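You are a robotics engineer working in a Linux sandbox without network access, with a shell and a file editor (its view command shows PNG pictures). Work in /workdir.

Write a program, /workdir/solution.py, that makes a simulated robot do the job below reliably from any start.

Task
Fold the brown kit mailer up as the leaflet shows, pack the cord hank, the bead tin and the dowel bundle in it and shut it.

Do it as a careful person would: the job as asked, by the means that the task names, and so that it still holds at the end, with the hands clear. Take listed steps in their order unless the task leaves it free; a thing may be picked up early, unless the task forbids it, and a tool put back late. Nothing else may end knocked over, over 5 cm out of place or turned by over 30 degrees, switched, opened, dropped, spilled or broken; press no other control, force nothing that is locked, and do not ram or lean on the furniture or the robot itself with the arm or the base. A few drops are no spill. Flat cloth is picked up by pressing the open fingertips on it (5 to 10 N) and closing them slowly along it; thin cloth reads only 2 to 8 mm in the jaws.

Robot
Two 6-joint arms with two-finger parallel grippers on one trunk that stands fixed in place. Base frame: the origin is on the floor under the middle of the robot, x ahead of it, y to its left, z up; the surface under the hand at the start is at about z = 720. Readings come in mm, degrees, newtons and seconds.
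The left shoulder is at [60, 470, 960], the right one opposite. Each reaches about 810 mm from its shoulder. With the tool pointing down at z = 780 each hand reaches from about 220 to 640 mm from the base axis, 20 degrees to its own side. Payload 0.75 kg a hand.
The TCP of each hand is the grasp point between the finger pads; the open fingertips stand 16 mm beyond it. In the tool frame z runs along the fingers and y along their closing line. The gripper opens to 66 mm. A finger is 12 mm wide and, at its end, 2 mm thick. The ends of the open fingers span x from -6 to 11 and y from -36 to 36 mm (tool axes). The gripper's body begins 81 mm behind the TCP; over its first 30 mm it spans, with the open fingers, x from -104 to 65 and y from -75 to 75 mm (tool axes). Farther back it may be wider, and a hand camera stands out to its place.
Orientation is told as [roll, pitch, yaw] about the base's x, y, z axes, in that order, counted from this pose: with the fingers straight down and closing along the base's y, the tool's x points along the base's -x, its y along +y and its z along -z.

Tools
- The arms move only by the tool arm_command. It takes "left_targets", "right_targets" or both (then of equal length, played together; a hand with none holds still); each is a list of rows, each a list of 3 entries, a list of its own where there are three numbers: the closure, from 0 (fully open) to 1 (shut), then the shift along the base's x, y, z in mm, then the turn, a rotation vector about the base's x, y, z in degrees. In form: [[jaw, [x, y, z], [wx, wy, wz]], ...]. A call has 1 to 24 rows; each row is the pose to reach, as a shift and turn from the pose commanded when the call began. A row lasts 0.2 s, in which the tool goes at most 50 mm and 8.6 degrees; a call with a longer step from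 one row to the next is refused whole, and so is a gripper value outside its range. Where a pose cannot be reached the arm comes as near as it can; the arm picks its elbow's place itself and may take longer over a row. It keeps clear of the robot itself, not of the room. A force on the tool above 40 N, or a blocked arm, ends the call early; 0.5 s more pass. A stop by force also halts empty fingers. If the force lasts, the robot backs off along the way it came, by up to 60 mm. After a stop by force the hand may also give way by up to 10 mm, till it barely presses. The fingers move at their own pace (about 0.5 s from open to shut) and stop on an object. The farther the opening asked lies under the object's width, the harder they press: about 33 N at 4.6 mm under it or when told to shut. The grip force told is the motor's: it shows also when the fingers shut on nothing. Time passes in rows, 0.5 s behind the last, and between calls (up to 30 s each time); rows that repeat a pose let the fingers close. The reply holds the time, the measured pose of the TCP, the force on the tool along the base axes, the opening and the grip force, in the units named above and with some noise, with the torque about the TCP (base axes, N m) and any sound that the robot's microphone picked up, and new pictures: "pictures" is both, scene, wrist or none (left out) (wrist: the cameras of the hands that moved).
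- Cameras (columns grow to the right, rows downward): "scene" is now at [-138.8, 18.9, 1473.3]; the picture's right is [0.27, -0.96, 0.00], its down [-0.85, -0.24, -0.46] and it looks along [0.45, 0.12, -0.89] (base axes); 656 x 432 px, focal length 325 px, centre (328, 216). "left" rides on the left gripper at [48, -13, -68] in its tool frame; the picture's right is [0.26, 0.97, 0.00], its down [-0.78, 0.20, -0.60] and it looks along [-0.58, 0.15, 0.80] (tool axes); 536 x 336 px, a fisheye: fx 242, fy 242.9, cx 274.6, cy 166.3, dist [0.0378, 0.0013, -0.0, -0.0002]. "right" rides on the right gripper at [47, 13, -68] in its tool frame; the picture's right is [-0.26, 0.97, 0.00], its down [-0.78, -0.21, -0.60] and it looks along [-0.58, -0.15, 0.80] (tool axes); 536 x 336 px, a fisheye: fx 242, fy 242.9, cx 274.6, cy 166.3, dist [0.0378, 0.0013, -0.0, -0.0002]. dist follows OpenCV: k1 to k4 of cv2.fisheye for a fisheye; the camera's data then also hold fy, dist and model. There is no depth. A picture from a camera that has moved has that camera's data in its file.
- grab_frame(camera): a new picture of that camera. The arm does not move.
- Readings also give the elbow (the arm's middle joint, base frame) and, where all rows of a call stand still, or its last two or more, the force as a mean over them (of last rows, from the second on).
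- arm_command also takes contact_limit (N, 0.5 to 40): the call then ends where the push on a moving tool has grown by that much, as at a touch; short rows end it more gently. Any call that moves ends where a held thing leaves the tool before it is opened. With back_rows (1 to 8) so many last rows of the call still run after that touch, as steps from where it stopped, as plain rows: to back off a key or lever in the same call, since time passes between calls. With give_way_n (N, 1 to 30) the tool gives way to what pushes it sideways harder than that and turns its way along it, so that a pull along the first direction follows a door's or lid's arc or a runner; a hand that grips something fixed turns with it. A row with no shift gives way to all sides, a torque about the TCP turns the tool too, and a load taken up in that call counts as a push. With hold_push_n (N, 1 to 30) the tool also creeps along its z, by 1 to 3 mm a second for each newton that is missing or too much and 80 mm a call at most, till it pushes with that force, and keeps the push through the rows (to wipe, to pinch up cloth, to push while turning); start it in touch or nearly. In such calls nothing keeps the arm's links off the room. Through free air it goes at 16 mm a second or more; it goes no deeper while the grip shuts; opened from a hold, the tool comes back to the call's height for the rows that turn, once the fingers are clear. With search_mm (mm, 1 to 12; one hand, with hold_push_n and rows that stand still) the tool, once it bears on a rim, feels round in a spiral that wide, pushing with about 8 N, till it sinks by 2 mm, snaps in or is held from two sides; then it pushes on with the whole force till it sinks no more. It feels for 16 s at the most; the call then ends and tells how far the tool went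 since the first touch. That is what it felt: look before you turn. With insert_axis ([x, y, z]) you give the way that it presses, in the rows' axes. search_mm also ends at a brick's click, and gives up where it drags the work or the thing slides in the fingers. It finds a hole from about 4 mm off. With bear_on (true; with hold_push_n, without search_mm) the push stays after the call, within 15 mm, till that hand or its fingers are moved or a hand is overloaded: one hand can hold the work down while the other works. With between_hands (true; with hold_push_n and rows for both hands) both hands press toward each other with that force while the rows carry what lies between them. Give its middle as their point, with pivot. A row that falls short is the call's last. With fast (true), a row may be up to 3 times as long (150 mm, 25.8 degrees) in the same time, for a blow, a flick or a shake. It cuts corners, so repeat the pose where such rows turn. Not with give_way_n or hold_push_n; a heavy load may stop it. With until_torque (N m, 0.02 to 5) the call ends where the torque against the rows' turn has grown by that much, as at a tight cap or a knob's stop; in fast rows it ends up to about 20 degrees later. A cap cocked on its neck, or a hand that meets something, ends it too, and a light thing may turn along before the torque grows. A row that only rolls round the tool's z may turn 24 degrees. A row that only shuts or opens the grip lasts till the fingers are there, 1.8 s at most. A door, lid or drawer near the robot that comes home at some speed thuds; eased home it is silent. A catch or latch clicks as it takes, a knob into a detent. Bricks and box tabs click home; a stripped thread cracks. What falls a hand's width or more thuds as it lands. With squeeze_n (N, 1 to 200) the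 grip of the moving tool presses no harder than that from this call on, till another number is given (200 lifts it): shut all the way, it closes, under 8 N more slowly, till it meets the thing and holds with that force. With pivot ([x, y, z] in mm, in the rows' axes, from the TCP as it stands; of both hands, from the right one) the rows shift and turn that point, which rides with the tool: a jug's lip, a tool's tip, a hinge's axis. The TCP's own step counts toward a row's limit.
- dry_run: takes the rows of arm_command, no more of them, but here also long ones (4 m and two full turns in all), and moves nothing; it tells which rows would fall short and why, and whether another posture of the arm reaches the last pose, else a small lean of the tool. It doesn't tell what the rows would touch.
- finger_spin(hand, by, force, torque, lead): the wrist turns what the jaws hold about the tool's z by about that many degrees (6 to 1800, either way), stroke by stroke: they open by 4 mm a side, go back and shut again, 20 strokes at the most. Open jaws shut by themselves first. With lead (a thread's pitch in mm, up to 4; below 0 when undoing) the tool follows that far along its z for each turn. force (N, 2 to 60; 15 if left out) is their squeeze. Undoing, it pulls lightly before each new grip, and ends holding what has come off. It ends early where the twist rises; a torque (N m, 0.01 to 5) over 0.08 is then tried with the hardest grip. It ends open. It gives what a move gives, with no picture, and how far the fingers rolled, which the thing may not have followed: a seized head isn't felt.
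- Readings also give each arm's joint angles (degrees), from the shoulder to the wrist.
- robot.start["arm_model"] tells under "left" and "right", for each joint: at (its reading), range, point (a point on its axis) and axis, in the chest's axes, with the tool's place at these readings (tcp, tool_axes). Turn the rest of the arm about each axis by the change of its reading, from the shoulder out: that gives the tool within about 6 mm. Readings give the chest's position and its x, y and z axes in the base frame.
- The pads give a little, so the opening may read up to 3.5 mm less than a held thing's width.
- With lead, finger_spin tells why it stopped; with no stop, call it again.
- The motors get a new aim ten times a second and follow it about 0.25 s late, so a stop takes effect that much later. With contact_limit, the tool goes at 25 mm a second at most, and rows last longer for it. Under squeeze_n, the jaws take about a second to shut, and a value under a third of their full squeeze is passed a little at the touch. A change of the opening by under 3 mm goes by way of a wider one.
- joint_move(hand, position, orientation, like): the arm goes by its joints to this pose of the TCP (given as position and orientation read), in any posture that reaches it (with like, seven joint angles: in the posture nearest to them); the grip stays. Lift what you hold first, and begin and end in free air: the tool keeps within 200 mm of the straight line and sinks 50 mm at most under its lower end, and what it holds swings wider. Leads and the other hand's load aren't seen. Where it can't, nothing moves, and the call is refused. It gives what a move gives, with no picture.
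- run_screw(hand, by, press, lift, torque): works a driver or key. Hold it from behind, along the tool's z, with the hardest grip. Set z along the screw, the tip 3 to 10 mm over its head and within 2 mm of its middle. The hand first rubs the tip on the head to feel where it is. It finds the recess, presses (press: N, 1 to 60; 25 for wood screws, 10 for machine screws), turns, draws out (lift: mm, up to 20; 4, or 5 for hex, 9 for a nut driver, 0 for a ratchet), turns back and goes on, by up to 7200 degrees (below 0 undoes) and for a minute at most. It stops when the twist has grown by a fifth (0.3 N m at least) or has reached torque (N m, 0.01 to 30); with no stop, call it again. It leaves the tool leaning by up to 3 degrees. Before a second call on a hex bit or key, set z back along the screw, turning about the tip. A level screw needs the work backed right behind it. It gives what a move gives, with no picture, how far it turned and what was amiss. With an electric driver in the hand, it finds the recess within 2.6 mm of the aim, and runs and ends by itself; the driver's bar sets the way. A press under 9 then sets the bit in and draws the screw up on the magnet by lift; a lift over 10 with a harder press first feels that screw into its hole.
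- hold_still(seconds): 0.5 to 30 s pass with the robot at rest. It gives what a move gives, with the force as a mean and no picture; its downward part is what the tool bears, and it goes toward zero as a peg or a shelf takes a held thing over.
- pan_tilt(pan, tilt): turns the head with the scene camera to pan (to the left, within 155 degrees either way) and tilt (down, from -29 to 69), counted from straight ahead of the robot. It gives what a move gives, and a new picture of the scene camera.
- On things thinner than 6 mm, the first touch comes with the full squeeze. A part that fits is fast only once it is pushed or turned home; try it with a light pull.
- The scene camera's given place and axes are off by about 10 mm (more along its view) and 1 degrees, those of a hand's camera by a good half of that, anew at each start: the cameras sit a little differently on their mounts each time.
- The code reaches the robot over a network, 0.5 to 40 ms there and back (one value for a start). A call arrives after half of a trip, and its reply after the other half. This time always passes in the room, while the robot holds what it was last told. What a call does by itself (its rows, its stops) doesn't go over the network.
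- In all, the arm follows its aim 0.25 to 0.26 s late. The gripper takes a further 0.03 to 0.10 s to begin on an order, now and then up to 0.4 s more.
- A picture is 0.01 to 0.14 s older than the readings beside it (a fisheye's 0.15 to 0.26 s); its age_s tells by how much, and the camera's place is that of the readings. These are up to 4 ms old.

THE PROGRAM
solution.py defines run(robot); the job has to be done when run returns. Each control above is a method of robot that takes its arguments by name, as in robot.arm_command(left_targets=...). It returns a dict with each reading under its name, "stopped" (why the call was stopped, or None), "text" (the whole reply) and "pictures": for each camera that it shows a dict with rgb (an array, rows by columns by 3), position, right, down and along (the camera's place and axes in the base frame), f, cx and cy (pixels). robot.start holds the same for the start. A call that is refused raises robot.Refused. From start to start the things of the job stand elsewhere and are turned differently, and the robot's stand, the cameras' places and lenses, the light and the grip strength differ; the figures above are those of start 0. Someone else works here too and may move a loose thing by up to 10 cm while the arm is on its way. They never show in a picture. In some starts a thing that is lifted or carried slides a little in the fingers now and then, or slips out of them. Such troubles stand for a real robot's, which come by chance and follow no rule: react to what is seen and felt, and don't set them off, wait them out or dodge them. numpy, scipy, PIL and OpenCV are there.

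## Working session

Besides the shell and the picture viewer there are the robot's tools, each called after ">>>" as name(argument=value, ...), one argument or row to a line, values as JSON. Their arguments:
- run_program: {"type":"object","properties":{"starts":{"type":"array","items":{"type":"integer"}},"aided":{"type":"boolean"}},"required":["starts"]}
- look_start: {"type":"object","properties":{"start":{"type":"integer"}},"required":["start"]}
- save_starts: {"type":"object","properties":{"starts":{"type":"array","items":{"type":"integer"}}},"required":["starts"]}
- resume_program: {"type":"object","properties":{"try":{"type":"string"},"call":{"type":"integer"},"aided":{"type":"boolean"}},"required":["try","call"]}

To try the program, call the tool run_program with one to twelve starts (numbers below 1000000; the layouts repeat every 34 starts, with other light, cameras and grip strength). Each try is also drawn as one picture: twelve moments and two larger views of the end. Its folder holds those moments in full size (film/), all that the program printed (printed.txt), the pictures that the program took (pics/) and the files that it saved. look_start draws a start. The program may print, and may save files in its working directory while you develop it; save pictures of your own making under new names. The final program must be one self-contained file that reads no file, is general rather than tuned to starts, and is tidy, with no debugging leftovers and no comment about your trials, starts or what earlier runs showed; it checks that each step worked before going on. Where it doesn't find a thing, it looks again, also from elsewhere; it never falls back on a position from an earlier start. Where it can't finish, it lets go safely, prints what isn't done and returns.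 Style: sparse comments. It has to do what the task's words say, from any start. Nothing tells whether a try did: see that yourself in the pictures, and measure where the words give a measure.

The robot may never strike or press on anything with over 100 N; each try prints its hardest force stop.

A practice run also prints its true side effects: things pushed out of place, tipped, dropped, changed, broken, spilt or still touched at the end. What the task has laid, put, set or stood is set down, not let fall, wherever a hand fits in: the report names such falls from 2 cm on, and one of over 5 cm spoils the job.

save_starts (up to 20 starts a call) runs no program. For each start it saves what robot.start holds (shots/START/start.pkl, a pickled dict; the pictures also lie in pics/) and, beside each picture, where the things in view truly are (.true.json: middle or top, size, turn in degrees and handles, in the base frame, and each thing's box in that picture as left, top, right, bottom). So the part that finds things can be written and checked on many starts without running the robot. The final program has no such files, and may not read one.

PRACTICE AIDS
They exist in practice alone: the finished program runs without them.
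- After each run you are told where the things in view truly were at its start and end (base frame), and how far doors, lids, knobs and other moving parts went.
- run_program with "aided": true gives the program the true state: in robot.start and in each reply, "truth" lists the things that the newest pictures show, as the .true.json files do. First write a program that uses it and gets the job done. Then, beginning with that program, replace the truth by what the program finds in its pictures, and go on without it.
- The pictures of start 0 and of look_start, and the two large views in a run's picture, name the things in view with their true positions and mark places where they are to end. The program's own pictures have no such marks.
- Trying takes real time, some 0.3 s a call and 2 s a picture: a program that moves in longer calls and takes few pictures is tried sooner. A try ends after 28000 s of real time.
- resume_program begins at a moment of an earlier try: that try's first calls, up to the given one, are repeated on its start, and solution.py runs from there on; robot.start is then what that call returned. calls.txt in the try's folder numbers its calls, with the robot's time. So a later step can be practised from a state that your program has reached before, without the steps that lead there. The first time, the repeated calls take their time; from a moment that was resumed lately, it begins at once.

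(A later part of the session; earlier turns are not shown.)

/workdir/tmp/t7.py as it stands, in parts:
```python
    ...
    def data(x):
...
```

```bash
mkdir -p /workdir/src; cd /workdir; cat > src/a_geom.py <<'E'
"""Folds a roll-end mailer, packs three things in it and shuts it. Lengths in mm, angles in degrees."""
import cv2
import numpy as np
from scipy.optimize import least_squares
from scipy.spatial.transform import Rotation

SIDE = {'left': 1, 'right': -1}
OTHER = {'left': 'right', 'right': 'left'}
DOWN = np.diag([-1., 1., -1.])
UP = np.array([0., 0., 1.])
TABLE = 720.
CARD = 2.8


class Trouble(Exception):
    pass


# ---------------------------------------------------------------- geometry

def vec(*a):
    return np.array(a, float)


def unit(v):
    v = np.asarray(v, float)
    return v / np.linalg.norm(v, axis=-1, keepdims=True)


def turn(w):
    return cv2.Rodrigues(np.radians(np.asarray(w, float)))[0]


def turn_of(R):
    return Rotation.from_matrix(R).as_rotvec(degrees=True)


def rx(a):
    return turn([a, 0, 0])


def ry(a):
    return turn([0, a, 0])


def rz(a):
    return turn([0, 0, a])


def sin(a):
    return np.sin(np.radians(a))


def cos(a):
    return np.cos(np.radians(a))


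def atan2(y, x):
    return np.degrees(np.arctan2(y, x))


def wrap(a, period=360):
    return (a + period / 2) % period - period / 2


# ---------------------------------------------------------------- arms

JOINT_LOW = vec(-175, -104, 2, -175, 8, -175)
JOINT_HIGH = vec(175, 70, 178, 175, 126, 175)
DEAD_BAND = vec(.16, .66, .37, .26, .19, .26)
SAG = vec(0, .85, .3, 0, 0, 0)
TIP = vec(3.5, 0, 15.6)


def shoulder(hand):
    return vec(60, 470 * SIDE[hand], 960)


def forward(hand, q):
    s = SIDE[hand]
    R = rz(-s * q[0]) @ ry(q[1])
    p = shoulder(hand) + R @ vec(60, 0, 300)
    R = R @ ry(q[2])
    p = p + 300 * R[:, 2]
    R = R @ rz(-s * q[3]) @ ry(q[4]) @ rz(-s * q[5])
    return p + 200 * R[:, 2], R


def inverse(hand, p, R):
    s = SIDE[hand]
    w = p - 200 * R[:, 2] - shoulder(hand)
    upper, flat, d = np.hypot(60, 300), np.hypot(w[0], w[1]), np.linalg.norm(w)
    heading, rise = atan2(w[1], w[0]), atan2(flat, w[2])
    q1 = rise - np.degrees(np.arccos(min(1, (upper ** 2 + d * d - 9e4) / (2 * upper * d)))) - 11.31
    fore = rise + np.degrees(np.arccos(min(1, (9e4 + d * d - upper ** 2) / (600 * d))))
    M = (rz(heading) @ ry(fore)).T @ R
    return vec(-s * heading, q1, fore - q1, -s * atan2(M[1, 2], M[0, 2]),
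               np.degrees(np.arccos(np.clip(M[2, 2], -1, 1))), -s * atan2(M[2, 1], -M[2, 0]))


def read_pose(reply, hand):
    R = Rotation.from_euler('xyz', reply[hand + '_orientation'], degrees=True).as_matrix() @ DOWN
    return np.array(reply[hand + '_position'], float), R


def shifted(hand, pose, dq):
    return forward(hand, inverse(hand, *pose) + dq)


class Arm:
    """One arm in true coordinates: undoes the joints' offsets, sag and friction."""

    def __init__(self, name, reply):
        self.name, self.side = name, SIDE[name]
        self.offset, self.mount, self.bias, self.lead = np.zeros(6), np.zeros(6), np.zeros(6), np.zeros(6)
        self.take(reply)
        self.sent = forward(name, self.q - SAG)
        self.aim = self.q.copy()
        self.jaw = self.gap

    def take(self, reply):
        self.q = inverse(self.name, *read_pose(reply, self.name))
        self.gap = float(reply[self.name + '_finger_gap'])
        self.force = np.array(reply.get(self.name + '_mean force', reply[self.name + '_contact_force']), float)

    def pose(self, q=None):
        """The point between the fingertips and the tool's axes."""
        p, R = forward(self.name, (self.q if q is None else q) + self.offset)
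        return p + R @ TIP, R

    def joints(self, tip, R):
        return inverse(self.name, tip - R @ TIP, R) - self.offset

    def margin(self, tip, R):
        q = self.joints(tip, R)
        return min((q - JOINT_LOW).min(), (JOINT_HIGH - q).min())

    def command(self, q):
        self.lead = np.clip(self.lead + (q - self.aim) / .12, -1, 1)
        self.aim = q
        return forward(self.name, q - SAG + self.bias + DEAD_BAND * self.lead)


class Hands:
    def __init__(self, robot):
        self.robot, self.reply = robot, robot.start
        self.arms = {h: Arm(h, robot.start) for h in SIDE}

    def __getitem__(self, hand):
        return self.arms[hand]

    def take(self, reply):
        self.reply = reply
        for arm in self.arms.values():
            arm.take(reply)
        return reply

    def move(self, paths, step=30., swing=6., rest=0, free=False, pictures='none', **options):
        """paths: hand -> waypoints (tip, axes, opening), as many for each hand. free: nothing is touched."""
        dense = {h: [] for h in paths}
        last = {h: (*self[h].pose(self[h].aim), self[h].jaw) for h in paths}
        for points in zip(*paths.values()):
            n = max(max(np.linalg.norm(p - last[h][0]) / step, np.linalg.norm(turn_of(R @ last[h][1].T)) / swing)
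                    for h, (p, R, _) in zip(paths, points))
            n = max(1, int(np.ceil(n - 1e-3)))
            for h, (p, R, jaw) in zip(paths, points):
                p0, R0, jaw0 = last[h]
                jaw, w = jaw0 if jaw is None else jaw, turn_of(R @ R0.T)
                dense[h] += [(p0 + (p - p0) * f, turn(w * f) @ R0, jaw0 + (jaw - jaw0) * f)
                             for f in np.arange(1, n + 1) / n]
                last[h] = p, R, jaw
        for h in paths:
            if min(self[h].margin(p, R) for p, R, _ in dense[h]) < 0:
                raise Trouble('a place is out of the %s hand\'s reach' % h)
            dense[h] += [dense[h][-1]] * rest
            if free:
                self[h].aim = self[h].q.copy()
        rows = {h: [(*self[h].command(self[h].joints(p, R)), jaw) for p, R, jaw in dense[h]] for h in paths}
        done = self.send(rows, pictures, options)
        if done and free:
            for arm in map(self.arms.get, paths):
                miss = arm.aim - arm.q
                arm.bias += .7 * np.clip(miss, -1, 1) * (np.abs(arm.lead) > .9)
        return done

    def send(self, rows, pictures, options):
        count = len(next(iter(rows.values())))
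        size = int(np.ceil(count / np.ceil(count / 24)))
        for first in range(0, count, size):
            part = {h: r[first:first + size] for h, r in rows.items()}
            targets = {h + '_targets': [[float(np.clip(1 - jaw / 66, 0, 1)), (p - self[h].sent[0]).tolist(),
                                         turn_of(R @ self[h].sent[1].T).tolist()] for p, R, jaw in part[h]] for h in part}
            reply = self.take(self.robot.arm_command(
                **targets, pictures=pictures if first + size >= count else 'none', **options))
            broken = bool(reply['stopped']) or 'out of reach' in reply['text']
            for h in part:
                arm = self[h]
                arm.sent, arm.jaw = part[h][-1][:2], part[h][-1][2]
                if broken:
                    arm.sent, arm.aim = read_pose(reply, h), arm.q.copy()
                    arm.bias[:], arm.lead[:] = 0, 0
            if broken:
                return False
        return True

    def go(self, hand, tip, R=None, jaw=None, **options):
        R = self[hand].pose(self[hand].aim)[1] if R is None else R
        return self.move({hand: [(tip, R, jaw)]}, **options)

    def settle(self, hands, within=.8, tries=3):
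        for _ in range(tries):
            off = [h for h in hands if np.linalg.norm(self[h].pose()[0] - self[h].pose(self[h].aim)[0]) > within]
            if not off:
                break
            self.move({h: [(*self[h].pose(self[h].aim), None)] for h in off}, free=True)

    def look(self, camera):
        reply = self.take(self.robot.grab_frame(camera=camera))
        return View(reply['pictures'][camera], None if camera == 'scene' else self[camera], reply)
E
cat > src/b_view.py <<'E'


# ---------------------------------------------------------------- pictures

def sample(image, px):
    px = np.asarray(px, np.float32)
    return cv2.remap(image, px[..., 0], px[..., 1], cv2.INTER_LINEAR, borderMode=cv2.BORDER_REPLICATE)


class View:
    def __init__(self, picture, arm, reply):
        self.data, self.arm = picture, arm
        self.rgb = cv2.GaussianBlur(np.asarray(picture['rgb'], np.float32), (0, 0), .6)
        self.red = np.ascontiguousarray(self.rgb[..., 0])
        self.brown = self.rgb @ np.float32([1, -.75, -.25])
        axes = np.array([picture['right'], picture['down'], picture['along']], float).T
        self.told = np.array(picture['position'], float), Rotation.from_matrix(axes).as_matrix()
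        self.p, self.R = self.told
        if arm:
            p, R = read_pose(reply, arm.name)
            self.q, self.gap = inverse(arm.name, p, R), reply[arm.name + '_finger_gap']
            self.seat = R.T @ (self.p - p), R.T @ self.R
            self.p, self.R = self.placed(arm.offset, arm.mount)

    def seated(self, mount):
        return self.seat[0] + mount[3:], turn(mount[:3]) @ self.seat[1]

    def placed(self, offset, mount):
        p, R = forward(self.arm.name, self.q + offset)
        seat_p, seat_R = self.seated(mount)
        return p + R @ seat_p, R @ seat_R

    def project(self, points, pose=None):
        p, R = pose or (self.p, self.R)
        X, c = (points - p) @ R, self.data
        if 'dist' in c:
            r = np.maximum(np.hypot(X[..., 0], X[..., 1]), 1e-9)
            t, k = np.arctan2(r, X[..., 2]), c['dist']
            t2 = t * t
            scale = t * (1 + t2 * (k[0] + t2 * (k[1] + t2 * (k[2] + t2 * k[3])))) / r
        else:
            scale = 1 / np.maximum(X[..., 2], 1e-6)
        return np.stack([c['f'] * scale * X[..., 0] + c['cx'], c.get('fy', c['f']) * scale * X[..., 1] + c['cy']], -1)

    def inside(self, px, border=4):
        h, w = self.red.shape
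        ok = (px[..., 0] > border) & (px[..., 0] < w - 1 - border) & (px[..., 1] > border) & (px[..., 1] < h - 1 - border)
        if 'dist' in self.data:
            ok &= np.hypot(px[..., 0] - self.data['cx'], px[..., 1] - self.data['cy']) < 262
        return ok

    def plan(self, xs, ys, z):
        """The picture laid flat on a level plane, and where it shows that plane."""
        X, Y = np.meshgrid(xs, ys, indexing='ij')
        px = self.project(np.stack([X, Y, np.full_like(X, z)], -1))
        return sample(self.rgb, px), self.inside(px)

    def across(self, points, along, outward, pose=None):
        """Pixels of edge points and their outward normals in the picture."""
        px = self.project(points, pose)
        t = self.project(points + .5 * along, pose) - px
        n = unit(np.stack([t[:, 1], -t[:, 0]], 1) + 1e-12)
        return px, n * np.sign(((self.project(points + .5 * outward, pose) - px) * n).sum(1))[:, None]


def steps(image, px, n, reach):
    """How much the picture falls outward, every half pixel within reach."""
    s = np.arange(-reach - 1, reach + 1.01, .5)
    line = sample(image, px[:, None] + s[None, :, None] * n[:, None])
    return s[2:-2], line[:, :-4] - line[:, 4:], line[:, :-4]


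def peaks(s, score):
    k, i = np.clip(score.argmax(1), 1, len(s) - 2), np.arange(len(score))
    a, b, c = score[i, k - 1], score[i, k], score[i, k + 1]
    return s[k] + .5 * np.clip(.5 * (a - c) / np.minimum(a - 2 * b + c, -1e-6), -1, 1), (i, k)


def card_map(rgb, seen):
    """1 on card, -1 on the table, 0 where it is neither."""
    tint = (rgb @ np.float32([1, -.75, -.25])) / (rgb.mean(-1) + 12)
    bright = rgb[..., 0] > .4 * np.percentile(rgb[..., 0][seen & (tint > .05)], 75) if (seen & (tint > .05)).any() else seen
    return np.float32(((tint > .05) & (tint < .5) & bright) * 1. - ((tint < -.03) & (rgb[..., 1] > .95 * rgb[..., 2]))) * seen
E
cat > src/c_blank.py <<'E'


# ---------------------------------------------------------------- the flat blank
# Box frame: origin under the base's middle, x toward the lid, y to the left.

RIM = [(269, 0), (269, 58), (266, 69), (259, 76), (250, 79), (217.5, 79), (217.5, 83.5), (211, 83.5), (192, 132),
       (159, 132), (135, 116), (122, 105), (116, 94), None, (109, 92), (108, 114), (93, 139), (61, 139), None,
       (55, 141), (55, 151), (51, 151), (48, 213), (40, 213), None, (15, 213), (0, 213), (-15, 213), None, (-40, 213),
       (-48, 213), (-51, 151), (-55, 151), (-55, 141), None, (-61, 139), (-93, 139), (-108, 114), (-109, 92),
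       (-111, 88), (-111, 20)]
SLOTS = [(39, 85), (17, 85), (17, 89), (39, 89), None, (-17, 85), (-39, 85), (-39, 89), (-17, 89)]
OUTLINE = np.array([p for p in RIM if p] + [(p[0], -p[1]) for p in RIM[::-1] if p], float)


def rim_points(line, spacing=5.):
    points, normals = [], []
    for a, b in zip(line, line[1:]):
        if a and b and np.hypot(b[0] - a[0], b[1] - a[1]) > 6:
            a, b = vec(*a), vec(*b)
            t, n = unit(b - a), max(1, int(np.linalg.norm(b - a) / spacing))
            for f in (np.arange(n) + .5) / n:
                p = a + 1.5 * t + (b - a - 3 * t) * f
                points += [(p[0], p[1], CARD), (p[0], -p[1], CARD)]
                normals += [(t[1], -t[0], 0), (t[1], t[0], 0)]
    return np.array(points), np.array(normals)


BLANK = rim_points(RIM + [None] + SLOTS)


class Frame:
    def __init__(self, x, y, yaw):
        self.x, self.y, self.yaw = x, y, yaw
        self.origin, self.R = vec(x, y, TABLE), rz(yaw)

    def __call__(self, *p):
        return self.origin + np.asarray(p[0] if len(p) == 1 else p, float) @ self.R.T

    def local(self, p):
        return (p - self.origin) @ self.R

    def values(self):
        return vec(self.x, self.y, self.yaw)


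def search_blank(view, near, reach, yaws, scales=(1.,), cell=4.):
    """The place where the blank's shape best covers what looks like card."""
    span = int(300 / cell)
    grid = np.arange(-span - int(reach / cell), span + int(reach / cell) + 1) * cell
    seen = card_map(*view.plan(near[0] + grid, near[1] + grid, TABLE + CARD))
    best = (-np.inf,)
    for yaw in yaws:
        for scale in scales:
            shape = np.zeros((2 * span + 1,) * 2, np.uint8)
            corners = (OUTLINE @ rz(yaw)[:2, :2].T * scale / cell + span)[:, ::-1]
            cv2.fillPoly(shape, [np.int32(corners * 16)], 1, shift=4)
            band = cv2.dilate(shape, np.ones((13, 13))) - cv2.erode(shape, np.ones((13, 13)))
            weight = np.float32(band * (2. * shape - 1) + .25 * shape)
            score = cv2.matchTemplate(seen, weight, cv2.TM_CCORR) / np.abs(weight).sum()
            i, j = np.unravel_index(score.argmax(), score.shape)
            if score[i, j] > best[0]:
                best = score[i, j], Frame(near[0] + grid[i + span], near[1] + grid[j + span], yaw), scale
    return best


def blank_edges(view, frame, pose, reach):
    """Points of the blank's rim, the pixels where they are found and the normals there."""
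    points, out = frame(BLANK[0]), BLANK[1] @ frame.R.T
    points[:, 2] -= CARD / 2 * (((pose[0] - points) * out).sum(1) > 0)
    px, n = view.across(points, np.cross(out, UP), out, pose)
    s, tint, _ = steps(view.brown, px, n, reach)
    _, fall, level = steps(view.red, px, n, reach)
    off, at = peaks(s, tint if reach > 3 else np.where(tint > 2, fall, 0))
    ok = view.inside(px) & (tint[at] > 5) & (level[at] - fall[at] > .3 * level[at])
    return frame.local(points[ok]), (px + off[:, None] * n)[ok], n[ok]


def edge_misses(view, frame, pose, edges):
    return ((view.project(frame(edges[0]), pose) - edges[1]) * edges[2]).sum(1)


def fit_camera(view, frame, pose, reaches=(18, 12, 8, 5, 3, 3)):
    """Moves the camera till the blank fits its picture; gives the pose and the edges that fit."""
    def moved(x):
        return pose[0] + x[3:], turn(x[:3]) @ pose[1]
    x = np.zeros(6)
    for reach in reaches:
        edges = blank_edges(view, frame, moved(x), reach)
        x = least_squares(lambda x: np.r_[edge_misses(view, frame, moved(x), edges) * 6 / reach, x[:3] / 4, x[3:] / 15],
                          x, loss='cauchy', max_nfev=12).x
    good = np.abs(edge_misses(view, frame, moved(x), edges)) < 1.2
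    return moved(x), tuple(e[good] for e in edges), good.mean() if len(good) else 0.


def match_blank(view, frame):
    """The edges of the blank in a hand camera's picture, or None."""
    _, found, scale = search_blank(view, frame.origin, 72, frame.yaw + np.arange(-12, 13, 3), (.9, .95, 1, 1.05, 1.1))
    back = frame.R @ found.R.T
    guess = frame.origin + back @ (view.p - found.origin) / scale, back @ view.R
    fits = [fit_camera(view, frame, pose) for pose in (guess, (view.p, view.R))]
    _, edges, share = max(fits, key=lambda f: len(f[1][0]))
    return edges if len(edges[0]) > 60 and share > .6 else None


# ---------------------------------------------------------------- calibration

def finger_edges(gap):
    """Outline of the fingertips in the tool frame: points, directions, outward directions."""
    lines = [((7.3, -.4, 15.6), (-.2, -.4, 15.6), (0, 0, 1), 5), ((-1.9, -.2, 13.6), (-13.4, 2.7, -20), (-1, 0, 0), 10),
             ((8.7, 1.8, 13.6), (14.3, 10.2, -10), (1, 0, 0), 10)]
    rows = []
    for s in (1, -1):
        for a, b, out, count in lines:
            a, b = (vec(p[0], s * (gap / 2 + p[1]), p[2]) for p in (a, b))
            rows += [(a + (b - a) * f, unit(b - a), out) for f in np.linspace(0, 1, count)]
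    return tuple(np.array(column, float) for column in zip(*rows))


def match_fingers(views):
    """The fingertips' edges in pictures taken with the same opening."""
    view = views[0]
    image = np.max([np.log(v.rgb.mean(-1) + 8) for v in views], 0)
    points, along, out = finger_edges(view.gap)
    p, R = view.seat
    px, n = view.across(points, along, out, view.seat)
    grid = np.arange(-15, 15.1, 1.25)
    shifts = np.stack(np.meshgrid(grid, grid, grid), -1).reshape(-1, 3)
    px = view.project(points[None] - shifts[:, None], view.seat)
    x = shifts[np.minimum(sample(image, px + 2.5 * n) - sample(image, px - 2.5 * n), .7).sum(1).argmax()]
    for reach in (5, 3, 3):
        px, n = view.across(points, along, out, (p + x, R))
        s, fall, _ = steps(np.exp(image), px, n, reach)
        off, at = peaks(s, -fall)
        ok = fall[at] < -8
        edges = points[ok], (px + off[:, None] * n)[ok], n[ok]
        x = least_squares(lambda x: ((view.project(edges[0], (p + x, R)) - edges[1]) * edges[2]).sum(1), x, loss='cauchy').x
    return view, edges, x


def solve_calibration(hands, frame, matches, fingers):
    """Joint offsets, camera mounts and the blank's place, from all pictures at once."""
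    spread = np.r_[np.tile(np.r_[1.5, 1, 1, 3, 2, 3, [.7] * 3, [6] * 3], 2), 30, 30, 5]
    start = np.r_[np.zeros(24), frame.values()]
    part = {'left': slice(0, 12), 'right': slice(12, 24)}
    marks = np.array([(x, y, z) for x in (-40, 40) for y in (-40, 40) for z in (0, 120)], float)

    def misses(x):
        box, out = Frame(*x[24:]), []
        for view, (p, R) in matches:
            mine = x[part[view.arm.name]]
            told_p, told_R = view.placed(mine[:6], mine[6:])
            out.append((box.local(told_p + marks @ told_R.T) - p - marks @ R.T).ravel())
        return np.array(out)

    def residual(x):
        out = [misses(x).ravel() / 1.7, (x - start) / spread]
        for view, edges, _ in fingers:
            pose = view.seated(x[part[view.arm.name]][6:])
            out.append(((view.project(edges[0], pose) - edges[1]) * edges[2]).sum(1) / 1.5)
        return np.concatenate(out)

    x = start.copy()
    for view, _, shift in fingers:
        x[part[view.arm.name]][9:] = shift
    x = least_squares(residual, x, x_scale=spread, loss='soft_l1').x
    for h in SIDE:
        hands[h].offset, hands[h].mount = x[part[h]][:6], x[part[h]][6:]
    return Frame(*x[24:]), np.sqrt((misses(x) ** 2).mean(1))
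E
cat > tmp/t11.py <<'E'
import pickle,json,time
for f in('a_geom','b_view','c_blank'): exec(open(f'src/{f}.py').read())
np.set_printoptions(precision=2,suppress=True,linewidth=170)
for s in range(34):
    d=pickle.load(open(f'shots/{s}/start.pkl','rb')); t=[t for t in json.load(open(f'shots/{s}/pics/000_scene.true.json'))['things'] if t['name']=='brown kit mailer'][0]
    t0=time.time(); v=View(d['pictures']['scene'],None,d); sc,f,_=search_blank(v,(330,0),260,np.arange(-48,49,3))
    print(s,round(float(sc),2),f.values()-[*t['centre'][:2],t['yaw']+90],round(time.time()-t0,1),end=' | ' if s%3<2 else '\n')
print()
for run,c0 in(('004_start4',(348+8,-2-5,8.4+2)),('004_start8',(310-9,-10+7,-9.0-2))):
    L=pickle.load(open(f'runs/{run}/log.pkl','rb')); fr=Frame(*c0)
    class Rb: start=L[0][2]
    H=Hands(Rb); M=[]; V={h:[] for h in SIDE}; t0=time.time()
    for _,_,r in L:
        if not r.get('pictures') or 'scene' in r['pictures']: continue
        for h,c in r['pictures'].items():
            v=View(c,H[h],r); V[h].append(v)
            _, found, scale = search_blank(v, fr.origin, 72, fr.yaw + np.arange(-12, 13, 3), (.9, .95, 1, 1.05, 1.1))
            back = fr.R @ found.R.T; guess = fr.origin + back @ (v.p - found.origin) / scale, back @ v.R
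            fits=[fit_camera(v,fr,p) for p in (guess,(v.p,v.R))]; print([(len(f[1][0]),round(float(f[2]),2)) for f in fits],end='')
            pose=max(fits,key=lambda f:len(f[1][0]))[0]; M.append((v,(fr.local(pose[0]),fr.R.T@pose[1])))
    Fg=[match_fingers(V[h]) for h in SIDE]; print('\n',time.time()-t0,[f[2] for f in Fg])
    fr,e=solve_calibration(H,fr,M,Fg); print(fr.values(),e,[(H[h].offset,H[h].mount) for h in SIDE],time.time()-t0)
    for v,ed,_ in Fg: print(((v.project(ed[0],v.seated(v.arm.mount))-ed[1])*ed[2]).sum(1).round(1))
E
python3 tmp/t11.py
```

```text
0 0.64 [ 7. -8.  1.] 0.1 | 1 0.82 [11. 21. -2.] 0.1 | 2 0.8 [  5. -10.   1.] 0.1
3 0.69 [10. -5.  0.] 0.1 | 4 0.84 [ 2. -6.  1.] 0.1 | 5 0.72 [12.  9.  2.] 0.1
6 0.78 [-4. -4.  1.] 0.1 | 7 0.59 [-37.   1.  -1.] 0.1 | 8 0.57 [ 4. 22.  0.] 0.1
9 0.81 [ -8. -10.   1.] 0.1 | 10 0.66 [-9. -8.  0.] 0.1 | 11 0.66 [ -4. -11.   2.] 0.1
12 0.87 [-9. 33.  0.] 0.1 | 13 0.67 [-13.   5.   1.] 0.1 | 14 0.86 [23.  0.  1.] 0.1
15 0.63 [7. 6. 0.] 0.1 | 16 0.67 [  3. -16.  -1.] 0.1 | 17 0.63 [39.  4.  1.] 0.1
18 0.72 [-8. 12. -1.] 0.1 | 19 0.55 [-8.  9. -1.] 0.1 | 20 0.7 [24.  9. -1.] 0.1
21 0.7 [3. 5. 1.] 0.1 | 22 0.64 [ 7. -8. -1.] 0.1 | 23 0.7 [ 4. 22.  0.] 0.1
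24 0.72 [11.  7.  1.] 0.1 | 25 0.67 [-10.   4.   2.] 0.1 | 26 0.74 [40. 11. -2.] 0.1
27 0.78 [10.  6. -1.] 0.1 | 28 0.74 [28.  2.  1.] 0.1 | 29 0.73 [-14. -11.   0.] 0.1
30 0.62 [-2.  4.  0.] 0.1 | 31 0.84 [ 2. -4.  0.] 0.1 | 32 0.54 [21. -9.  1.] 0.1
33 0.63 [ 10. -11.   0.] 0.1 | 
[(171, 0.86), (172, 0.87)][(173, 0.92), (172, 0.91)][(141, 0.97), (142, 0.97)][(200, 0.94), (200, 0.94)][(136, 0.92), (136, 0.92)][(182, 0.91), (181, 0.91)][(159, 0.9), (159, 0.9)][(174, 0.88), (176, 0.89)][(156, 0.88), (155, 0.87)][(169, 0.94), (170, 0.95)][(108, 0.87), (106, 0.88)][(140, 0.8), (140, 0.8)][(144, 0.85), (142, 0.84)][(148, 0.84), (149, 0.85)][(120, 0.88), (121, 0.89)][(158, 0.9), (159, 0.9)][(206, 0.94), (205, 0.94)][(186, 0.88), (185, 0.87)][(158, 0.82), (160, 0.83)][(105, 0.86), (106, 0.88)]
 2.976668119430542 [array([ 1.23, -3.35, -1.79]), array([ 5.32,  0.13, -8.64])]
[350.29  -0.32   8.57] [0.69 1.17 1.01 1.27 0.95 0.63 0.91 0.94 0.65 0.92 0.75 0.52 0.4  0.84 0.85 0.34 0.85 0.18 0.97 1.78] [(array([ 0.14,  0.09,  0.16, -1.01, -0.43,  0.15]), array([-0.5 ,  0.21, -0.39,  0.52, -4.39, -1.18])), (array([-0.84, -0.08,  0.17,  2.41, -0.3 , -1.9 ]), array([-0.59, -1.04,  0.18,  6.58, -0.46, -7.32]))] 3.395707845687866
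[-0.4 -0.4 -0.3 -0.3 -0.2 -0.3 -0.5 -0.3 -0.8 -0.5 -0.3 -0.5 -0.5 -0.7 -0.6  0.2  0.1  0.1 -0.2  0.2  0.1  0.3  0.4  0.6  0.6 -0.2 -0.  -0.4 -0.1 -0.5 -0.7 -0.8 -0.5
 -0.4 -0.4 -0.5 -0.4 -0.2 -0.1 -0.4  0.1  0.2  0.2  0.   0.2  0.2  0.1  0.4  0.5  0.6]
[-0.1 -0.3 -0.1 -0.  -0.3 -0.5 -0.5 -0.3 -0.4 -0.2 -0.3  0.1 -0.1  0.1  0.4 -0.   0.2 -0.3 -0.1 -0.3 -0.4 -0.3 -0.5 -0.9 -0.7 -0.2 -0.  -0.2 -0.  -0.2 -0.2 -0.4 -0.3
 -0.4 -0.5 -0.2  0.2  0.3  0.2  0.2 -0.4 -0.2 -0.1 -0.1 -0.2 -0.2 -0.1 -0.3 -0.4 -0.5]
[(103, 0.83), (102, 0.82)][(145, 0.89), (145, 0.89)][(164, 0.93), (164, 0.93)][(190, 0.94), (191, 0.94)][(227, 0.96), (226, 0.95)][(172, 0.88), (172, 0.88)][(118, 0.82), (121, 0.82)][(146, 0.91), (145, 0.91)][(124, 0.95), (124, 0.95)][(111, 0.79), (111, 0.78)][(131, 0.94), (131, 0.94)][(125, 0.76), (34, 0.48)][(130, 0.87), (129, 0.86)][(180, 0.91), (185, 0.91)][(175, 0.93), (176, 0.93)][(114, 0.88), (119, 0.91)][(164, 0.87), (162, 0.87)][(165, 0.85), (164, 0.85)][(129, 0.78), (129, 0.78)][(156, 0.82), (160, 0.83)]
 2.660642385482788 [array([1.53, 0.16, 0.07]), array([ 0.76, -3.46, -1.38])]
[311.34 -14.67  -8.97] [0.68 0.72 1.05 0.56 0.83 0.6  0.19 0.4  0.52 0.27 0.74 0.83 0.37 0.59 0.81 0.46 0.98 0.65 0.69 0.54] [(array([ 0.1 ,  0.19, -0.13,  0.65, -0.8 ,  1.34]), array([ 0.05, -0.68,  0.17,  2.13,  0.52,  1.12])), (array([ 1.03,  0.39, -0.15, -4.88,  0.85, -3.36]), array([ 0.22, -0.55,  0.65,  1.02, -2.25,  0.01]))] 3.174582004547119
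[-0.2 -0.1 -0.  -0.3 -0.3 -0.6 -0.8 -0.4 -0.7 -0.3 -0.5 -0.4 -0.2 -0.3 -0.  -0.2 -0.2 -0.  -0.3 -0.1 -0.   0.   0.1  0.2  0.  -0.  -0.1 -0.2 -0.5 -0.2 -0.7 -0.8 -0.6
 -0.8 -0.4 -1.  -0.9 -0.6 -0.3 -0.4 -0.   0.1  0.2  0.1  0.  -0.1 -0.2 -0.  -0.2 -0. ]
[ 0.6  0.3 -0.   0.2  0.1 -0.6 -0.2 -0.2 -0.8 -0.1 -0.1  0.3  0.4  0.6  0.7 -0.2 -0.1 -0.3  0.1 -0.1 -0.  -0.3 -0.   0.1  0.2 -0.2 -0.8 -0.8 -1.1 -0.7 -0.3 -0.6 -1.5
 -0.6 -0.3 -0.3 -0.8 -0.5 -0.6 -0.3 -0.4 -0.3 -0.2 -0.2 -0.2 -0.1]
```

```bash
cd /workdir; cat > tmp/t12.py <<'E'
import pickle
L=pickle.load(open('runs/005_start8/log.pkl','rb'))
for i,l in enumerate(L):
    if l is None: continue
    r=l[2]
    if i%8==0 or r.get('pictures'): print(i,'truth' in r, len(r.get('truth') or []),[t['centre'] for t in r.get('truth') or [] if t['name']=='brown kit mailer'], list(r.get('pictures') or []))
print(r['text'][-400:])
E
python3 tmp/t12.py
```

```text
0 True 16 [[310.0, -10.0, 721.0]] []
8 True 16 [[310.0, -10.0, 721.0]] []
16 True 16 [[310.0, -10.0, 721.0]] []
24 True 16 [[310.0, -10.0, 721.0]] []
32 True 16 [[310.0, -10.0, 721.0]] []
40 True 16 [[310.0, -10.0, 721.0]] []
48 True 16 [[310.0, -10.0, 721.0]] []
56 True 16 [[310.0, -10.0, 721.0]] []
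64 True 16 [[310.0, -10.0, 721.0]] []
72 True 16 [[310.0, -10.0, 721.0]] []
80 True 16 [[312.0, -12.0, 722.0]] []
88 True 16 [[312.0, -12.0, 722.0]] []
96 True 16 [[318.0, -22.0, 721.0]] []
97 True 16 [[318.0, -22.0, 721.0]] ['left']
104 True 16 [[316.0, -18.0, 722.0]] []
112 True 16 [[317.0, -18.0, 721.0]] []
120 True 16 [[319.0, -15.0, 722.0]] []
128 True 16 [[320.0, -11.0, 721.0]] []
135 True 16 [[325.0, -3.0, 721.0]] ['right']
136 True 16 [[322.0, -7.0, 722.0]] []
orque: [0.22, -0.22, -0.04]
right_finger_gap: 0.0
right_grasp_force: 0.1
right_joint angles: [32.0, 1.6, 0.0, 121.0, 1.0, 58.1, 31.6]
right_elbow: [118.0, -434.0, 1257.9]
right joints allow a turn about the tool's z of: [140.0, -200.0]
chest position: [-0.0, -0.2, 960.0]
chest axes: [[1.0, 0.0, 0.0], [0.0, 1.0, 0.0], [0.0, 0.0, 1.0]]
head pan, tilt: [4.7, 60.0]
stops so far: 2, the hardest at 40 N
```

```bash
cd /workdir; python3 - <<'E'
import re
s=open('src/c_blank.py').read()
a=s.index('def match_blank'); b=s.index('# ---------------------------------------------------------------- calibration')
s=s[:a]+'''def match_blank(view, frame):
    """Where a hand's camera stands in the box frame, or None."""
    _, found, scale = search_blank(view, frame.origin, 88, frame.yaw + np.arange(-12, 13, 3), (.9, .95, 1, 1.05, 1.1))
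    back = frame.R @ found.R.T
    guess = frame.origin + back @ (view.p - found.origin) / scale, back @ view.R
    fits = [fit_camera(view, frame, pose) for pose in (guess, (view.p, view.R))]
    (p, R), edges, share = max(fits, key=lambda f: len(f[1][0]))
    return (frame.local(p), frame.R.T @ R) if len(edges[0]) > 70 and share > .65 else None


'''+s[b:]
open('src/c_blank.py','w').write(s)
E
cat > src/d_job.py <<'E'


# ---------------------------------------------------------------- the job

def attitude(side, lean=0., pitch=0., roll=0.):
    """Tool axes in the box frame. lean: fingers toward the box's middle; pitch: fingers toward the lid."""
    return rx(-side * lean) @ ry(-pitch) @ rz(-side * roll) @ DOWN


class Job:
    def __init__(self, robot):
        self.robot, self.hands = robot, Hands(robot)
        self.box = None

    def pose(self, hand, at, lean=0., pitch=0., roll=0., jaw=None):
        """A waypoint from box coordinates whose y counts toward that hand's side."""
        s = SIDE[hand]
        return self.box(at[0], s * at[1], at[2]), self.box.R @ attitude(s, lean, pitch, roll), jaw

    def rest(self, hands=SIDE, jaw=None):
        self.hands.move({h: [(vec(330, 330 * SIDE[h], 950), DOWN, jaw)] for h in hands}, step=45, swing=8, free=True)

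    def find_blank(self):
        self.rest(jaw=66)
        for pan, tilt in ((0, 58), (15, 64), (-15, 52)):
            reply = self.hands.take(self.robot.pan_tilt(pan=pan, tilt=tilt))
            self.scene = View(reply['pictures']['scene'], None, reply)
            score, self.box, _ = search_blank(self.scene, (330, 0), 280, np.arange(-60, 61, 3))
            if score > .4:
                return
        raise Trouble('the flat mailer is not to be seen')

    def calibrate(self):
        stations = [((0, 130, 150), 30, -10, 0), ((-10, 125, 90), 50, 0, 0), ((40, 130, 120), 15, 0, 90),
                    ((100, 120, 130), 20, 10, 120), ((10, 170, 70), 25, 20, 70), ((-20, 110, 110), 10, -15, 30)]
        views, matches = {h: [] for h in SIDE}, []
        for at, lean, pitch, roll in stations:
            paths = {}
            for h in SIDE:
                for out in range(0, 200, 15):
                    tip, R, _ = self.pose(h, at, lean, pitch, roll)
                    tip = tip + out * unit(vec(-.3, SIDE[h], 0))
                    tip[0] += max(0, 215 - (tip - 150 * R[:, 2])[0])
                    if self.hands[h].margin(tip, R) > 6:
                        paths[h] = [(tip, R, 66)]
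                        break
            self.hands.move(paths, step=45, swing=8, rest=1, free=True, pictures='wrist')
            for h in paths:
                view = View(self.hands.reply['pictures'][h], self.hands[h], self.hands.reply)
                views[h].append(view)
                found = match_blank(view, self.box)
                if found:
                    matches.append((view, found))
        fingers = [match_fingers(views[h]) for h in SIDE]
        self.box, misses = solve_calibration(self.hands, self.box, matches, fingers)
        note('calibrated', self.box.values(), misses, [(self.hands[h].offset, self.hands[h].mount) for h in SIDE])
E
cat > dev/harness.py <<'E'


import pickle, base64, zlib, traceback
np.set_printoptions(precision=1, suppress=True, linewidth=200)
def note(*a):
    with open('out.txt', 'a') as f: print(*a, file=f)
def short(n):
    n = n.replace('brown kit mailer', '').strip()
    return {'front wall':'F','back wall':'B','lid':'Lid','tuck flap':'Tuck'}.get(n) or n.replace('left ','l').replace('right ','r').replace('front ear','FE').replace('back ear','BE').replace('outer wall','O').replace('wall top','T').replace('inner wall','I').replace('lid wing','W')
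class Spy:
    def __init__(s, robot, n=0):
        s._r, s.start, s.Refused, s.n, s.log, s.last = robot, robot.start, robot.Refused, n, [], robot.start
    def __getattr__(s, k):
        def call(**kw):
            r = getattr(s._r, k)(**kw); s.n += 1; s.last = r
            s.log.append((s.n, k, kw, {a: b for a, b in r.items() if a != 'pictures'}))
            ex = [l for l in r['text'].split('\n') if not l.startswith(('left_','right_','chest','head','clock','right joints','left joints','stops so far'))]
            if ex: note('   !!', s.n, ex)
            return r
        return call
def truth(J):
    return {t['name']: t for t in J.robot.last.get('truth') or []}
def angles(J):
    return {short(n): t['now'] for n, t in truth(J).items() if 'now' in t}
def true_box(J):
    t = truth(J).get('brown kit mailer')
    return None if t is None else vec(t['centre'][0], t['centre'][1], t['yaw'] + 90)
def tell(J, tag=''):
    t = truth(J).get('brown kit mailer'); s = '%3d %-10s' % (J.robot.n, tag)
    if t: s += ' box %s %d %d' % (np.int32(t['centre']), t['yaw'] + 90, t['tilt'])
    for h in SIDE:
        a = J.hands[h]; s += ' %s%s%s' % (h[0].upper(), J.box.local(a.pose()[0]), np.int32(np.round(a.force @ J.box.R)))
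    note(s, ' '.join('%s=%.0f' % kv for kv in sorted(angles(J).items()) if abs(kv[1]) > .6))
def snap(J, tag, *cams):
    for c in cams or ('scene',):
        v = J.hands.look(c); im = np.asarray(v.data['rgb'])[:, :, ::-1]
        cv2.imwrite('s_%03d_%s_%s.png' % (J.robot.n, tag, c), im)
        v2 = dict(v.__dict__); v2.pop('rgb'); v2.pop('red'); v2.pop('brown'); v2['arm'] = dict(v.arm.__dict__) if v.arm else None
        pickle.dump((v2, truth(J), J.box.values(), {h: dict(J.hands[h].__dict__) for h in SIDE}), open('s_%03d_%s_%s.pkl' % (J.robot.n, tag, c), 'wb'))
def plain(o):
    if isinstance(o, Frame): return ('FRAME', o.values())
    return o
def checkpoint(J, tag):
    st = {k: plain(v) for k, v in J.__dict__.items() if k not in ('robot', 'hands', 'scene')}
    pickle.dump((J.robot.n, st, {h: J.hands[h].__dict__ for h in SIDE}), open('cp_%s.pkl' % tag, 'wb'))
    note('== checkpoint', tag, 'call', J.robot.n, 'clock', J.robot.last['clock'])
def begin(robot):
    J = Job(Spy(robot))
    if RESUME:
        J.robot.n, st, arms = pickle.loads(zlib.decompress(base64.b64decode(RESUME)))
        J.__dict__.update({k: Frame(*v[1]) if isinstance(v, tuple) and len(v) == 2 and isinstance(v[0], str) and v[0] == 'FRAME' else v for k, v in st.items()})
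        for h in SIDE: J.hands[h].__dict__.update(arms[h])
    return J
def run(robot):
    J = begin(robot)
    try: main(J)
    except Exception: note(traceback.format_exc())
    pickle.dump(J.robot.log, open('log.pkl', 'wb'))
E
cat > mk.py <<'E'
#!/usr/bin/env python3
import sys,glob,base64,zlib,pickle,py_compile
exp=sys.argv[1]; cp=sys.argv[2] if len(sys.argv)>2 else None
s=''.join(open(f).read() for f in sorted(glob.glob('/workdir/src/*.py')))+open('/workdir/dev/harness.py').read()
s+='RESUME=%r\n'%(base64.b64encode(zlib.compress(open(cp,'rb').read())).decode() if cp else None)
if cp: print('resume at call',pickle.load(open(cp,'rb'))[0])
s+=open(f'/workdir/dev/{exp}.py').read()
open('/workdir/solution.py','w').write(s); py_compile.compile('/workdir/solution.py',doraise=True)
E
chmod +x mk.py
cat > dev/x1.py <<'E'
def main(J):
    H=J.hands
    J.find_blank(); J.calibrate(); tell(J,'cal')
    H.move({h:[J.pose(h,(0,140,100),35,jaw=0)] for h in SIDE},free=True); H.settle(SIDE); tell(J,'ready')
    checkpoint(J,'cal')
    H.go('left',*J.pose('left',(0,30,14),35),free=True); tell(J,'hover'); H.settle(['left']); tell(J,'hover')
    H.go('left',*J.pose('left',(0,30,-3),35),step=6); tell(J,'hold')
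    h='right'
    H.go(h,*J.pose(h,(-77,150,40),45),free=True); tell(J,'above')
    H.go(h,*J.pose(h,(-77,148,8),45),free=True); tell(J,'above'); H.settle([h]); tell(J,'above')
    H.go(h,*J.pose(h,(-77,148,0),45),step=4); tell(J,'down')
    for v in (143,139,136,133): H.go(h,*J.pose(h,(-77,v,0),45),step=3); tell(J,'push%d'%v)
    snap(J,'edge','right','left')
    for v,z in ((133,4),(133,8),(131,12),(125,18),(110,22),(95,25),(88,25)):
        H.go(h,*J.pose(h,(-77,v,z),45),step=3); tell(J,'lift')
    H.go(h,*J.pose(h,(-77,150,60),45),step=10); tell(J,'off')
    H.take(J.robot.hold_still(seconds=10)); tell(J,'wait')
    snap(J,'end','right')
E
./mk.py x1
```

```text
(no output)
```

>>> run_program(
  starts=[14],
  aided=true,
)

```text
start 14: the program ran to its end; ended at 15 s after 8 calls; force stops 0; side effects: none; picture: runs/006_start14/film.png
truly, at the start (base frame, mm): brown kit mailer middle [343.0, 16.0, 721.0], turned -91.0 degrees; cord hank middle [587.0, 211.0, 730.0], turned -115.0 degrees; brown kit mailer inside top [347.0, 16.0, 723.0], turned -91.0 degrees; bead tin middle [462.0, 215.0, 730.0], turned 17.0 degrees; dowel bundle middle [479.0, -205.0, 728.0], turned -31.0 degrees; brown kit mailer right back ear middle [423.0, -99.0, 721.0], turned to 0.0 degrees (shut 90.0, open 0.0); brown kit mailer right outer wall middle [341.0, -107.0, 721.0], turned to -0.0 degrees (shut 90.0, open 0.0); brown kit mailer right wall top middle [340.0, -139.0, 721.0], turned to 0.0 degrees (shut 90.0, open 0.0); brown kit mailer right inner wall middle [339.0, -171.0, 721.0], turned to 0.0 degrees (shut 90.0, open 0.0); brown kit mailer right lid wing middle [506.0, -91.0, 721.0], turned to 0.0 degrees (shut 90.0, open 0.0); brown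 kit mailer back wall middle [427.0, 14.0, 721.0], turned to -0.0 degrees (shut 90.0, open 0.0); brown kit mailer right front ear middle [259.0, -96.0, 721.0], turned to -0.0 degrees (shut 90.0, open 0.0); brown kit mailer left wall top middle [347.0, 171.0, 721.0], turned to 0.0 degrees (shut 90.0, open 0.0); brown kit mailer left inner wall middle [347.0, 202.0, 721.0], turned to 0.0 degrees (shut 90.0, open 0.0); brown kit mailer left outer wall middle [346.0, 138.0, 721.0], turned to -0.0 degrees (shut 90.0, open 0.0); brown kit mailer lid middle [508.0, 12.0, 721.0], turned to -0.0 degrees (shut 90.0, open 0.0)
truly, at the end (base frame, mm): brown kit mailer middle [343.0, 16.0, 721.0], turned -91.0 degrees; cord hank middle [587.0, 211.0, 730.0], turned -115.0 degrees; brown kit mailer inside top [347.0, 16.0, 723.0], turned -91.0 degrees; bead tin middle [462.0, 215.0, 730.0], turned 17.0 degrees; dowel bundle middle [479.0, -205.0, 728.0], turned -31.0 degrees; yellow cord peg middle [377.0, 367.0, 730.0], turned -90.0 degrees; brown kit mailer left inner wall middle [347.0, 202.0, 721.0], turned to 0.0 degrees (shut 90.0, open 0.0); yellow swag cord middle [289.0, 435.0, 724.0]; brown kit mailer right inner wall middle [339.0, -171.0, 721.0], turned to 0.0 degrees (shut 90.0, open 0.0); brown kit mailer left wall top middle [347.0, 171.0, 721.0], turned to 0.0 degrees (shut 90.0, open 0.0); brown kit mailer right wall top middle [340.0, -139.0, 721.0], turned to 0.0 degrees (shut 90.0, open 0.0); brown kit mailer left outer wall middle [346.0, 138.0, 721.0], turned to -0.0 degrees (shut 90.0, open 0.0); yellow cord peg middle [377.0, 503.0, 730.0], turned -90.0 degrees; green swag cord middle [472.0, 460.0, 725.0]; brown kit mailer left front ear middle [264.0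, 131.0, 721.0], turned to -0.0 degrees (shut 90.0, open 0.0); brown kit mailer left back ear middle [427.0, 128.0, 721.0], turned to 0.0 degrees (shut 90.0, open 0.0)
truly, parts that move: brown kit mailer right back ear turns from 90 (shut) to 0 (open) degrees: 0 at the start, 0 to 0 on the way, 0 at the end; brown kit mailer right outer wall turns from 90 (shut) to 0 (open) degrees: -0 at the start, -0 to -0 on the way, -0 at the end; brown kit mailer right wall top turns from 90 (shut) to 0 (open) degrees: 0 at the start, 0 to 0 on the way, 0 at the end; brown kit mailer right inner wall turns from 90 (shut) to 0 (open) degrees: 0 at the start, 0 to 0 on the way, 0 at the end; brown kit mailer right lid wing turns from 90 (shut) to 0 (open) degrees: 0 at the start, 0 to 0 on the way, 0 at the end; brown kit mailer back wall turns from 90 (shut) to 0 (open) degrees: -0 at the start, -0 to -0 on the way, -0 at the end; brown kit mailer right front ear turns from 90 (shut) to 0 (open) degrees: -0 at the start, -0 to -0 on the way, -0 at the end; brown kit mailer left wall top turns from 90 (shut) to 0 (open) degrees: 0 at the start, 0 to 0 on the way, 0 at the end
```

```bash
cd /workdir; cat $(ls -d runs/* | tail -1)/out.txt
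```

```text
Traceback (most recent call last):
  File "solution.py", line 582, in run
    try: main(J)
         ~~~~^^^
  File "solution.py", line 588, in main
    J.find_blank(); J.calibrate(); tell(J,'cal')
                    ~~~~~~~~~~~^^
  File "solution.py", line 517, in calibrate
    self.hands.move(paths, step=45, swing=8, rest=1, free=True, pictures='wrist')
    ~~~~~~~~~~~~~~~^^^^^^^^^^^^^^^^^^^^^^^^^^^^^^^^^^^^^^^^^^^^^^^^^^^^^^^^^^^^^^
  File "solution.py", line 179, in move
    done = self.send(rows, pictures, options)
  File "solution.py", line 193, in send
    reply = self.take(self.robot.arm_command(
                      ~~~~~~~~~~~~~~~~~~~~~~^
  File "solution.py", line 541, in call
    r = getattr(s._r, k)(**kw); s.n += 1; s.last = r
Refused: row 1 steps farther than a row can; nothing moved
```

```bash
cd /workdir; python3 - <<'E'
s=open('src/a_geom.py').read()
a=s.index('    def move(self, paths'); b=s.index('    def send(self')
s=s[:a]+'''    def move(self, paths, step=38., swing=7., rest=0, free=False, pictures='none', **options):
        """paths: hand -> waypoints (tip, axes, opening), as many for each hand. free: nothing is touched."""
        arms = [self[h] for h in paths]
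        dense = subdivide([(*a.pose(a.aim), a.jaw) for a in arms], zip(*paths.values()), step, swing)
        dense += [dense[-1]] * rest
        for i, arm in enumerate(arms):
            if min(arm.margin(*points[i][:2]) for points in dense) < 0:
                raise Trouble("a place is out of the %s hand's reach" % arm.name)
            if free:
                arm.aim = arm.q.copy()
        rows = [[(*a.command(a.joints(p, R)), jaw) for a, (p, R, jaw) in zip(arms, points)] for points in dense]
        done = self.send(arms, subdivide([(*a.sent, a.jaw) for a in arms], rows, 49.5, 8.5), pictures, options)
        if done and free:
            for arm in arms:
                arm.bias += .7 * np.clip(arm.aim - arm.q, -1, 1) * (np.abs(arm.lead) > .9)
        return done

    def send(self, arms, rows, pictures, options):
        size = int(np.ceil(len(rows) / np.ceil(len(rows) / 24)))
        for first in range(0, len(rows), size):
            part = list(zip(*rows[first:first + size]))
            targets = {a.name + '_targets': [[float(np.clip(1 - jaw / 66, 0, 1)), (p - a.sent[0]).tolist(),
                                              turn_of(R @ a.sent[1].T).tolist()] for p, R, jaw in mine]
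                       for a, mine in zip(arms, part)}
            reply = self.take(self.robot.arm_command(
                **targets, pictures=pictures if first + size >= len(rows) else 'none', **options))
            broken = bool(reply['stopped']) or 'out of reach' in reply['text']
            for arm, mine in zip(arms, part):
                arm.sent, arm.jaw = mine[-1][:2], mine[-1][2]
                if broken:
                    arm.sent, arm.aim = read_pose(reply, arm.name), arm.q.copy()
                    arm.bias[:], arm.lead[:] = 0, 0
            if broken:
                return False
        return True

'''+s[s.index('    def go(self'):]
s=s.replace('''def shifted(hand, pose, dq):
    return forward(hand, inverse(hand, *pose) + dq)
''','''def subdivide(last, waypoints, step, swing):
    """Rows of (point, axes, opening), one for each hand, no longer than step and swing."""
    rows = []
    for points in waypoints:
        points = [(p, R, was[2] if jaw is None else jaw) for (p, R, jaw), was in zip(points, last)]
        legs = [(a, b[0] - a[0], turn_of(b[1] @ a[1].T), b[2] - a[2]) for a, b in zip(last, points)]
        n = int(np.ceil(max(max(np.linalg.norm(d) / step, np.linalg.norm(w) / swing, 1) for _, d, w, _ in legs) - 1e-3))
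        rows += [[(a[0] + d * f, turn(w * f) @ a[1], a[2] + jaw * f) for a, d, w, jaw in legs]
                 for f in np.arange(1, n + 1) / n]
        last = points
    return rows
''')
open('src/a_geom.py','w').write(s)
s=open('src/d_job.py').read().replace('step=45, swing=8, ','')
open('src/d_job.py','w').write(s)
E
./mk.py x1
```

```text
(no output)
```

>>> run_program(
  starts=[14],
  aided=true,
)

```text
start 14: the program ran to its end; ended at 36 s after 27 calls; force stops 0; side effects: kit box is still touched; kit box right front ear is still touched; picture: runs/007_start14/film.png
truly, at the start (base frame, mm): brown kit mailer middle [343.0, 16.0, 721.0], turned -91.0 degrees; cord hank middle [587.0, 211.0, 730.0], turned -115.0 degrees; brown kit mailer inside top [347.0, 16.0, 723.0], turned -91.0 degrees; bead tin middle [462.0, 215.0, 730.0], turned 17.0 degrees; dowel bundle middle [479.0, -205.0, 728.0], turned -31.0 degrees; brown kit mailer right back ear middle [423.0, -99.0, 721.0], turned to 0.0 degrees (shut 90.0, open 0.0); brown kit mailer right outer wall middle [341.0, -107.0, 721.0], turned to -0.0 degrees (shut 90.0, open 0.0); brown kit mailer right wall top middle [340.0, -139.0, 721.0], turned to 0.0 degrees (shut 90.0, open 0.0); brown kit mailer right inner wall middle [339.0, -171.0, 721.0], turned to 0.0 degrees (shut 90.0, open 0.0); brown kit mailer right lid wing middle [506.0, -91.0, 721.0], turned to 0.0 degrees (shut 90.0, open 0.0); brown kit mailer back wall middle [427.0, 14.0, 721.0], turned to -0.0 degrees (shut 90.0, open 0.0); brown kit mailer right front ear middle [259.0, -96.0, 721.0], turned to -0.0 degrees (shut 90.0, open 0.0); brown kit mailer left wall top middle [347.0, 171.0, 721.0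], turned to 0.0 degrees (shut 90.0, open 0.0); brown kit mailer left inner wall middle [347.0, 202.0, 721.0], turned to 0.0 degrees (shut 90.0, open 0.0); brown kit mailer left outer wall middle [346.0, 138.0, 721.0], turned to -0.0 degrees (shut 90.0, open 0.0); brown kit mailer lid middle [508.0, 12.0, 721.0], turned to -0.0 degrees (shut 90.0, open 0.0)
truly, at the end (base frame, mm): brown kit mailer middle [349.0, 12.0, 721.0], turned -93.0 degrees; cord hank middle [587.0, 211.0, 730.0], turned -115.0 degrees; brown kit mailer inside top [353.0, 12.0, 723.0], turned -93.0 degrees; bead tin middle [462.0, 215.0, 730.0], turned 17.0 degrees; dowel bundle middle [479.0, -205.0, 728.0], turned -31.0 degrees; brown kit mailer right front ear middle [262.0, -98.0, 722.0], turned to 0.0 degrees (shut 90.0, open 0.0); brown kit mailer right wall top middle [342.0, -143.0, 722.0], turned to 0.0 degrees (shut 90.0, open 0.0); brown kit mailer right outer wall middle [343.0, -110.0, 722.0], turned to 0.3 degrees (shut 90.0, open 0.0); brown kit mailer right inner wall middle [340.0, -174.0, 722.0], turned to 0.0 degrees (shut 90.0, open 0.0); brown kit mailer left outer wall middle [355.0, 134.0, 722.0], turned to 0.0 degrees (shut 90.0, open 0.0); brown kit mailer back wall middle [432.0, 8.0, 722.0], turned to 0.0 degrees (shut 90.0, open 0.0); brown kit mailer front wall middle [266.0, 16.0, 722.0], turned to 0.2 degrees (shut 90.0, open 0.0); brown kit mailer left back ear middle [436.0, 122.0, 722.0], turned to 0.1 degrees (shut 90.0, open 0.0); brown kit mailer left front ear middle [273.0, 129.0, 722.0], turned to 0.0 degrees (shut 90.0, open 0.0); brown kit mailer left wall top middle [356.0, 167.0, 722.0], turned to -0.0 degrees (shut 90.0, open 0.0); brown kit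 mailer left inner wall middle [358.0, 199.0, 722.0], turned to -0.0 degrees (shut 90.0, open 0.0)
truly, parts that move: brown kit mailer right back ear turns from 90 (shut) to 0 (open) degrees: 0 at the start, 0 to 0 on the way, 0 at the end; brown kit mailer right outer wall turns from 90 (shut) to 0 (open) degrees: -0 at the start, -0 to 0.3 on the way, 0.3 at the end; brown kit mailer right wall top turns from 90 (shut) to 0 (open) degrees: 0 at the start, 0 to 0 on the way, 0 at the end; brown kit mailer right inner wall turns from 90 (shut) to 0 (open) degrees: 0 at the start, 0 to 0 on the way, 0 at the end; brown kit mailer right lid wing turns from 90 (shut) to 0 (open) degrees: 0 at the start, 0 to 0 on the way, 0 at the end; brown kit mailer back wall turns from 90 (shut) to 0 (open) degrees: -0 at the start, -0 to -0 on the way, 0 at the end; brown kit mailer right front ear turns from 90 (shut) to 0 (open) degrees: -0 at the start, -0 to -0 on the way, 0 at the end; brown kit mailer left wall top turns from 90 (shut) to 0 (open) degrees: 0 at the start, 0 to 0 on the way, -0 at the end
```

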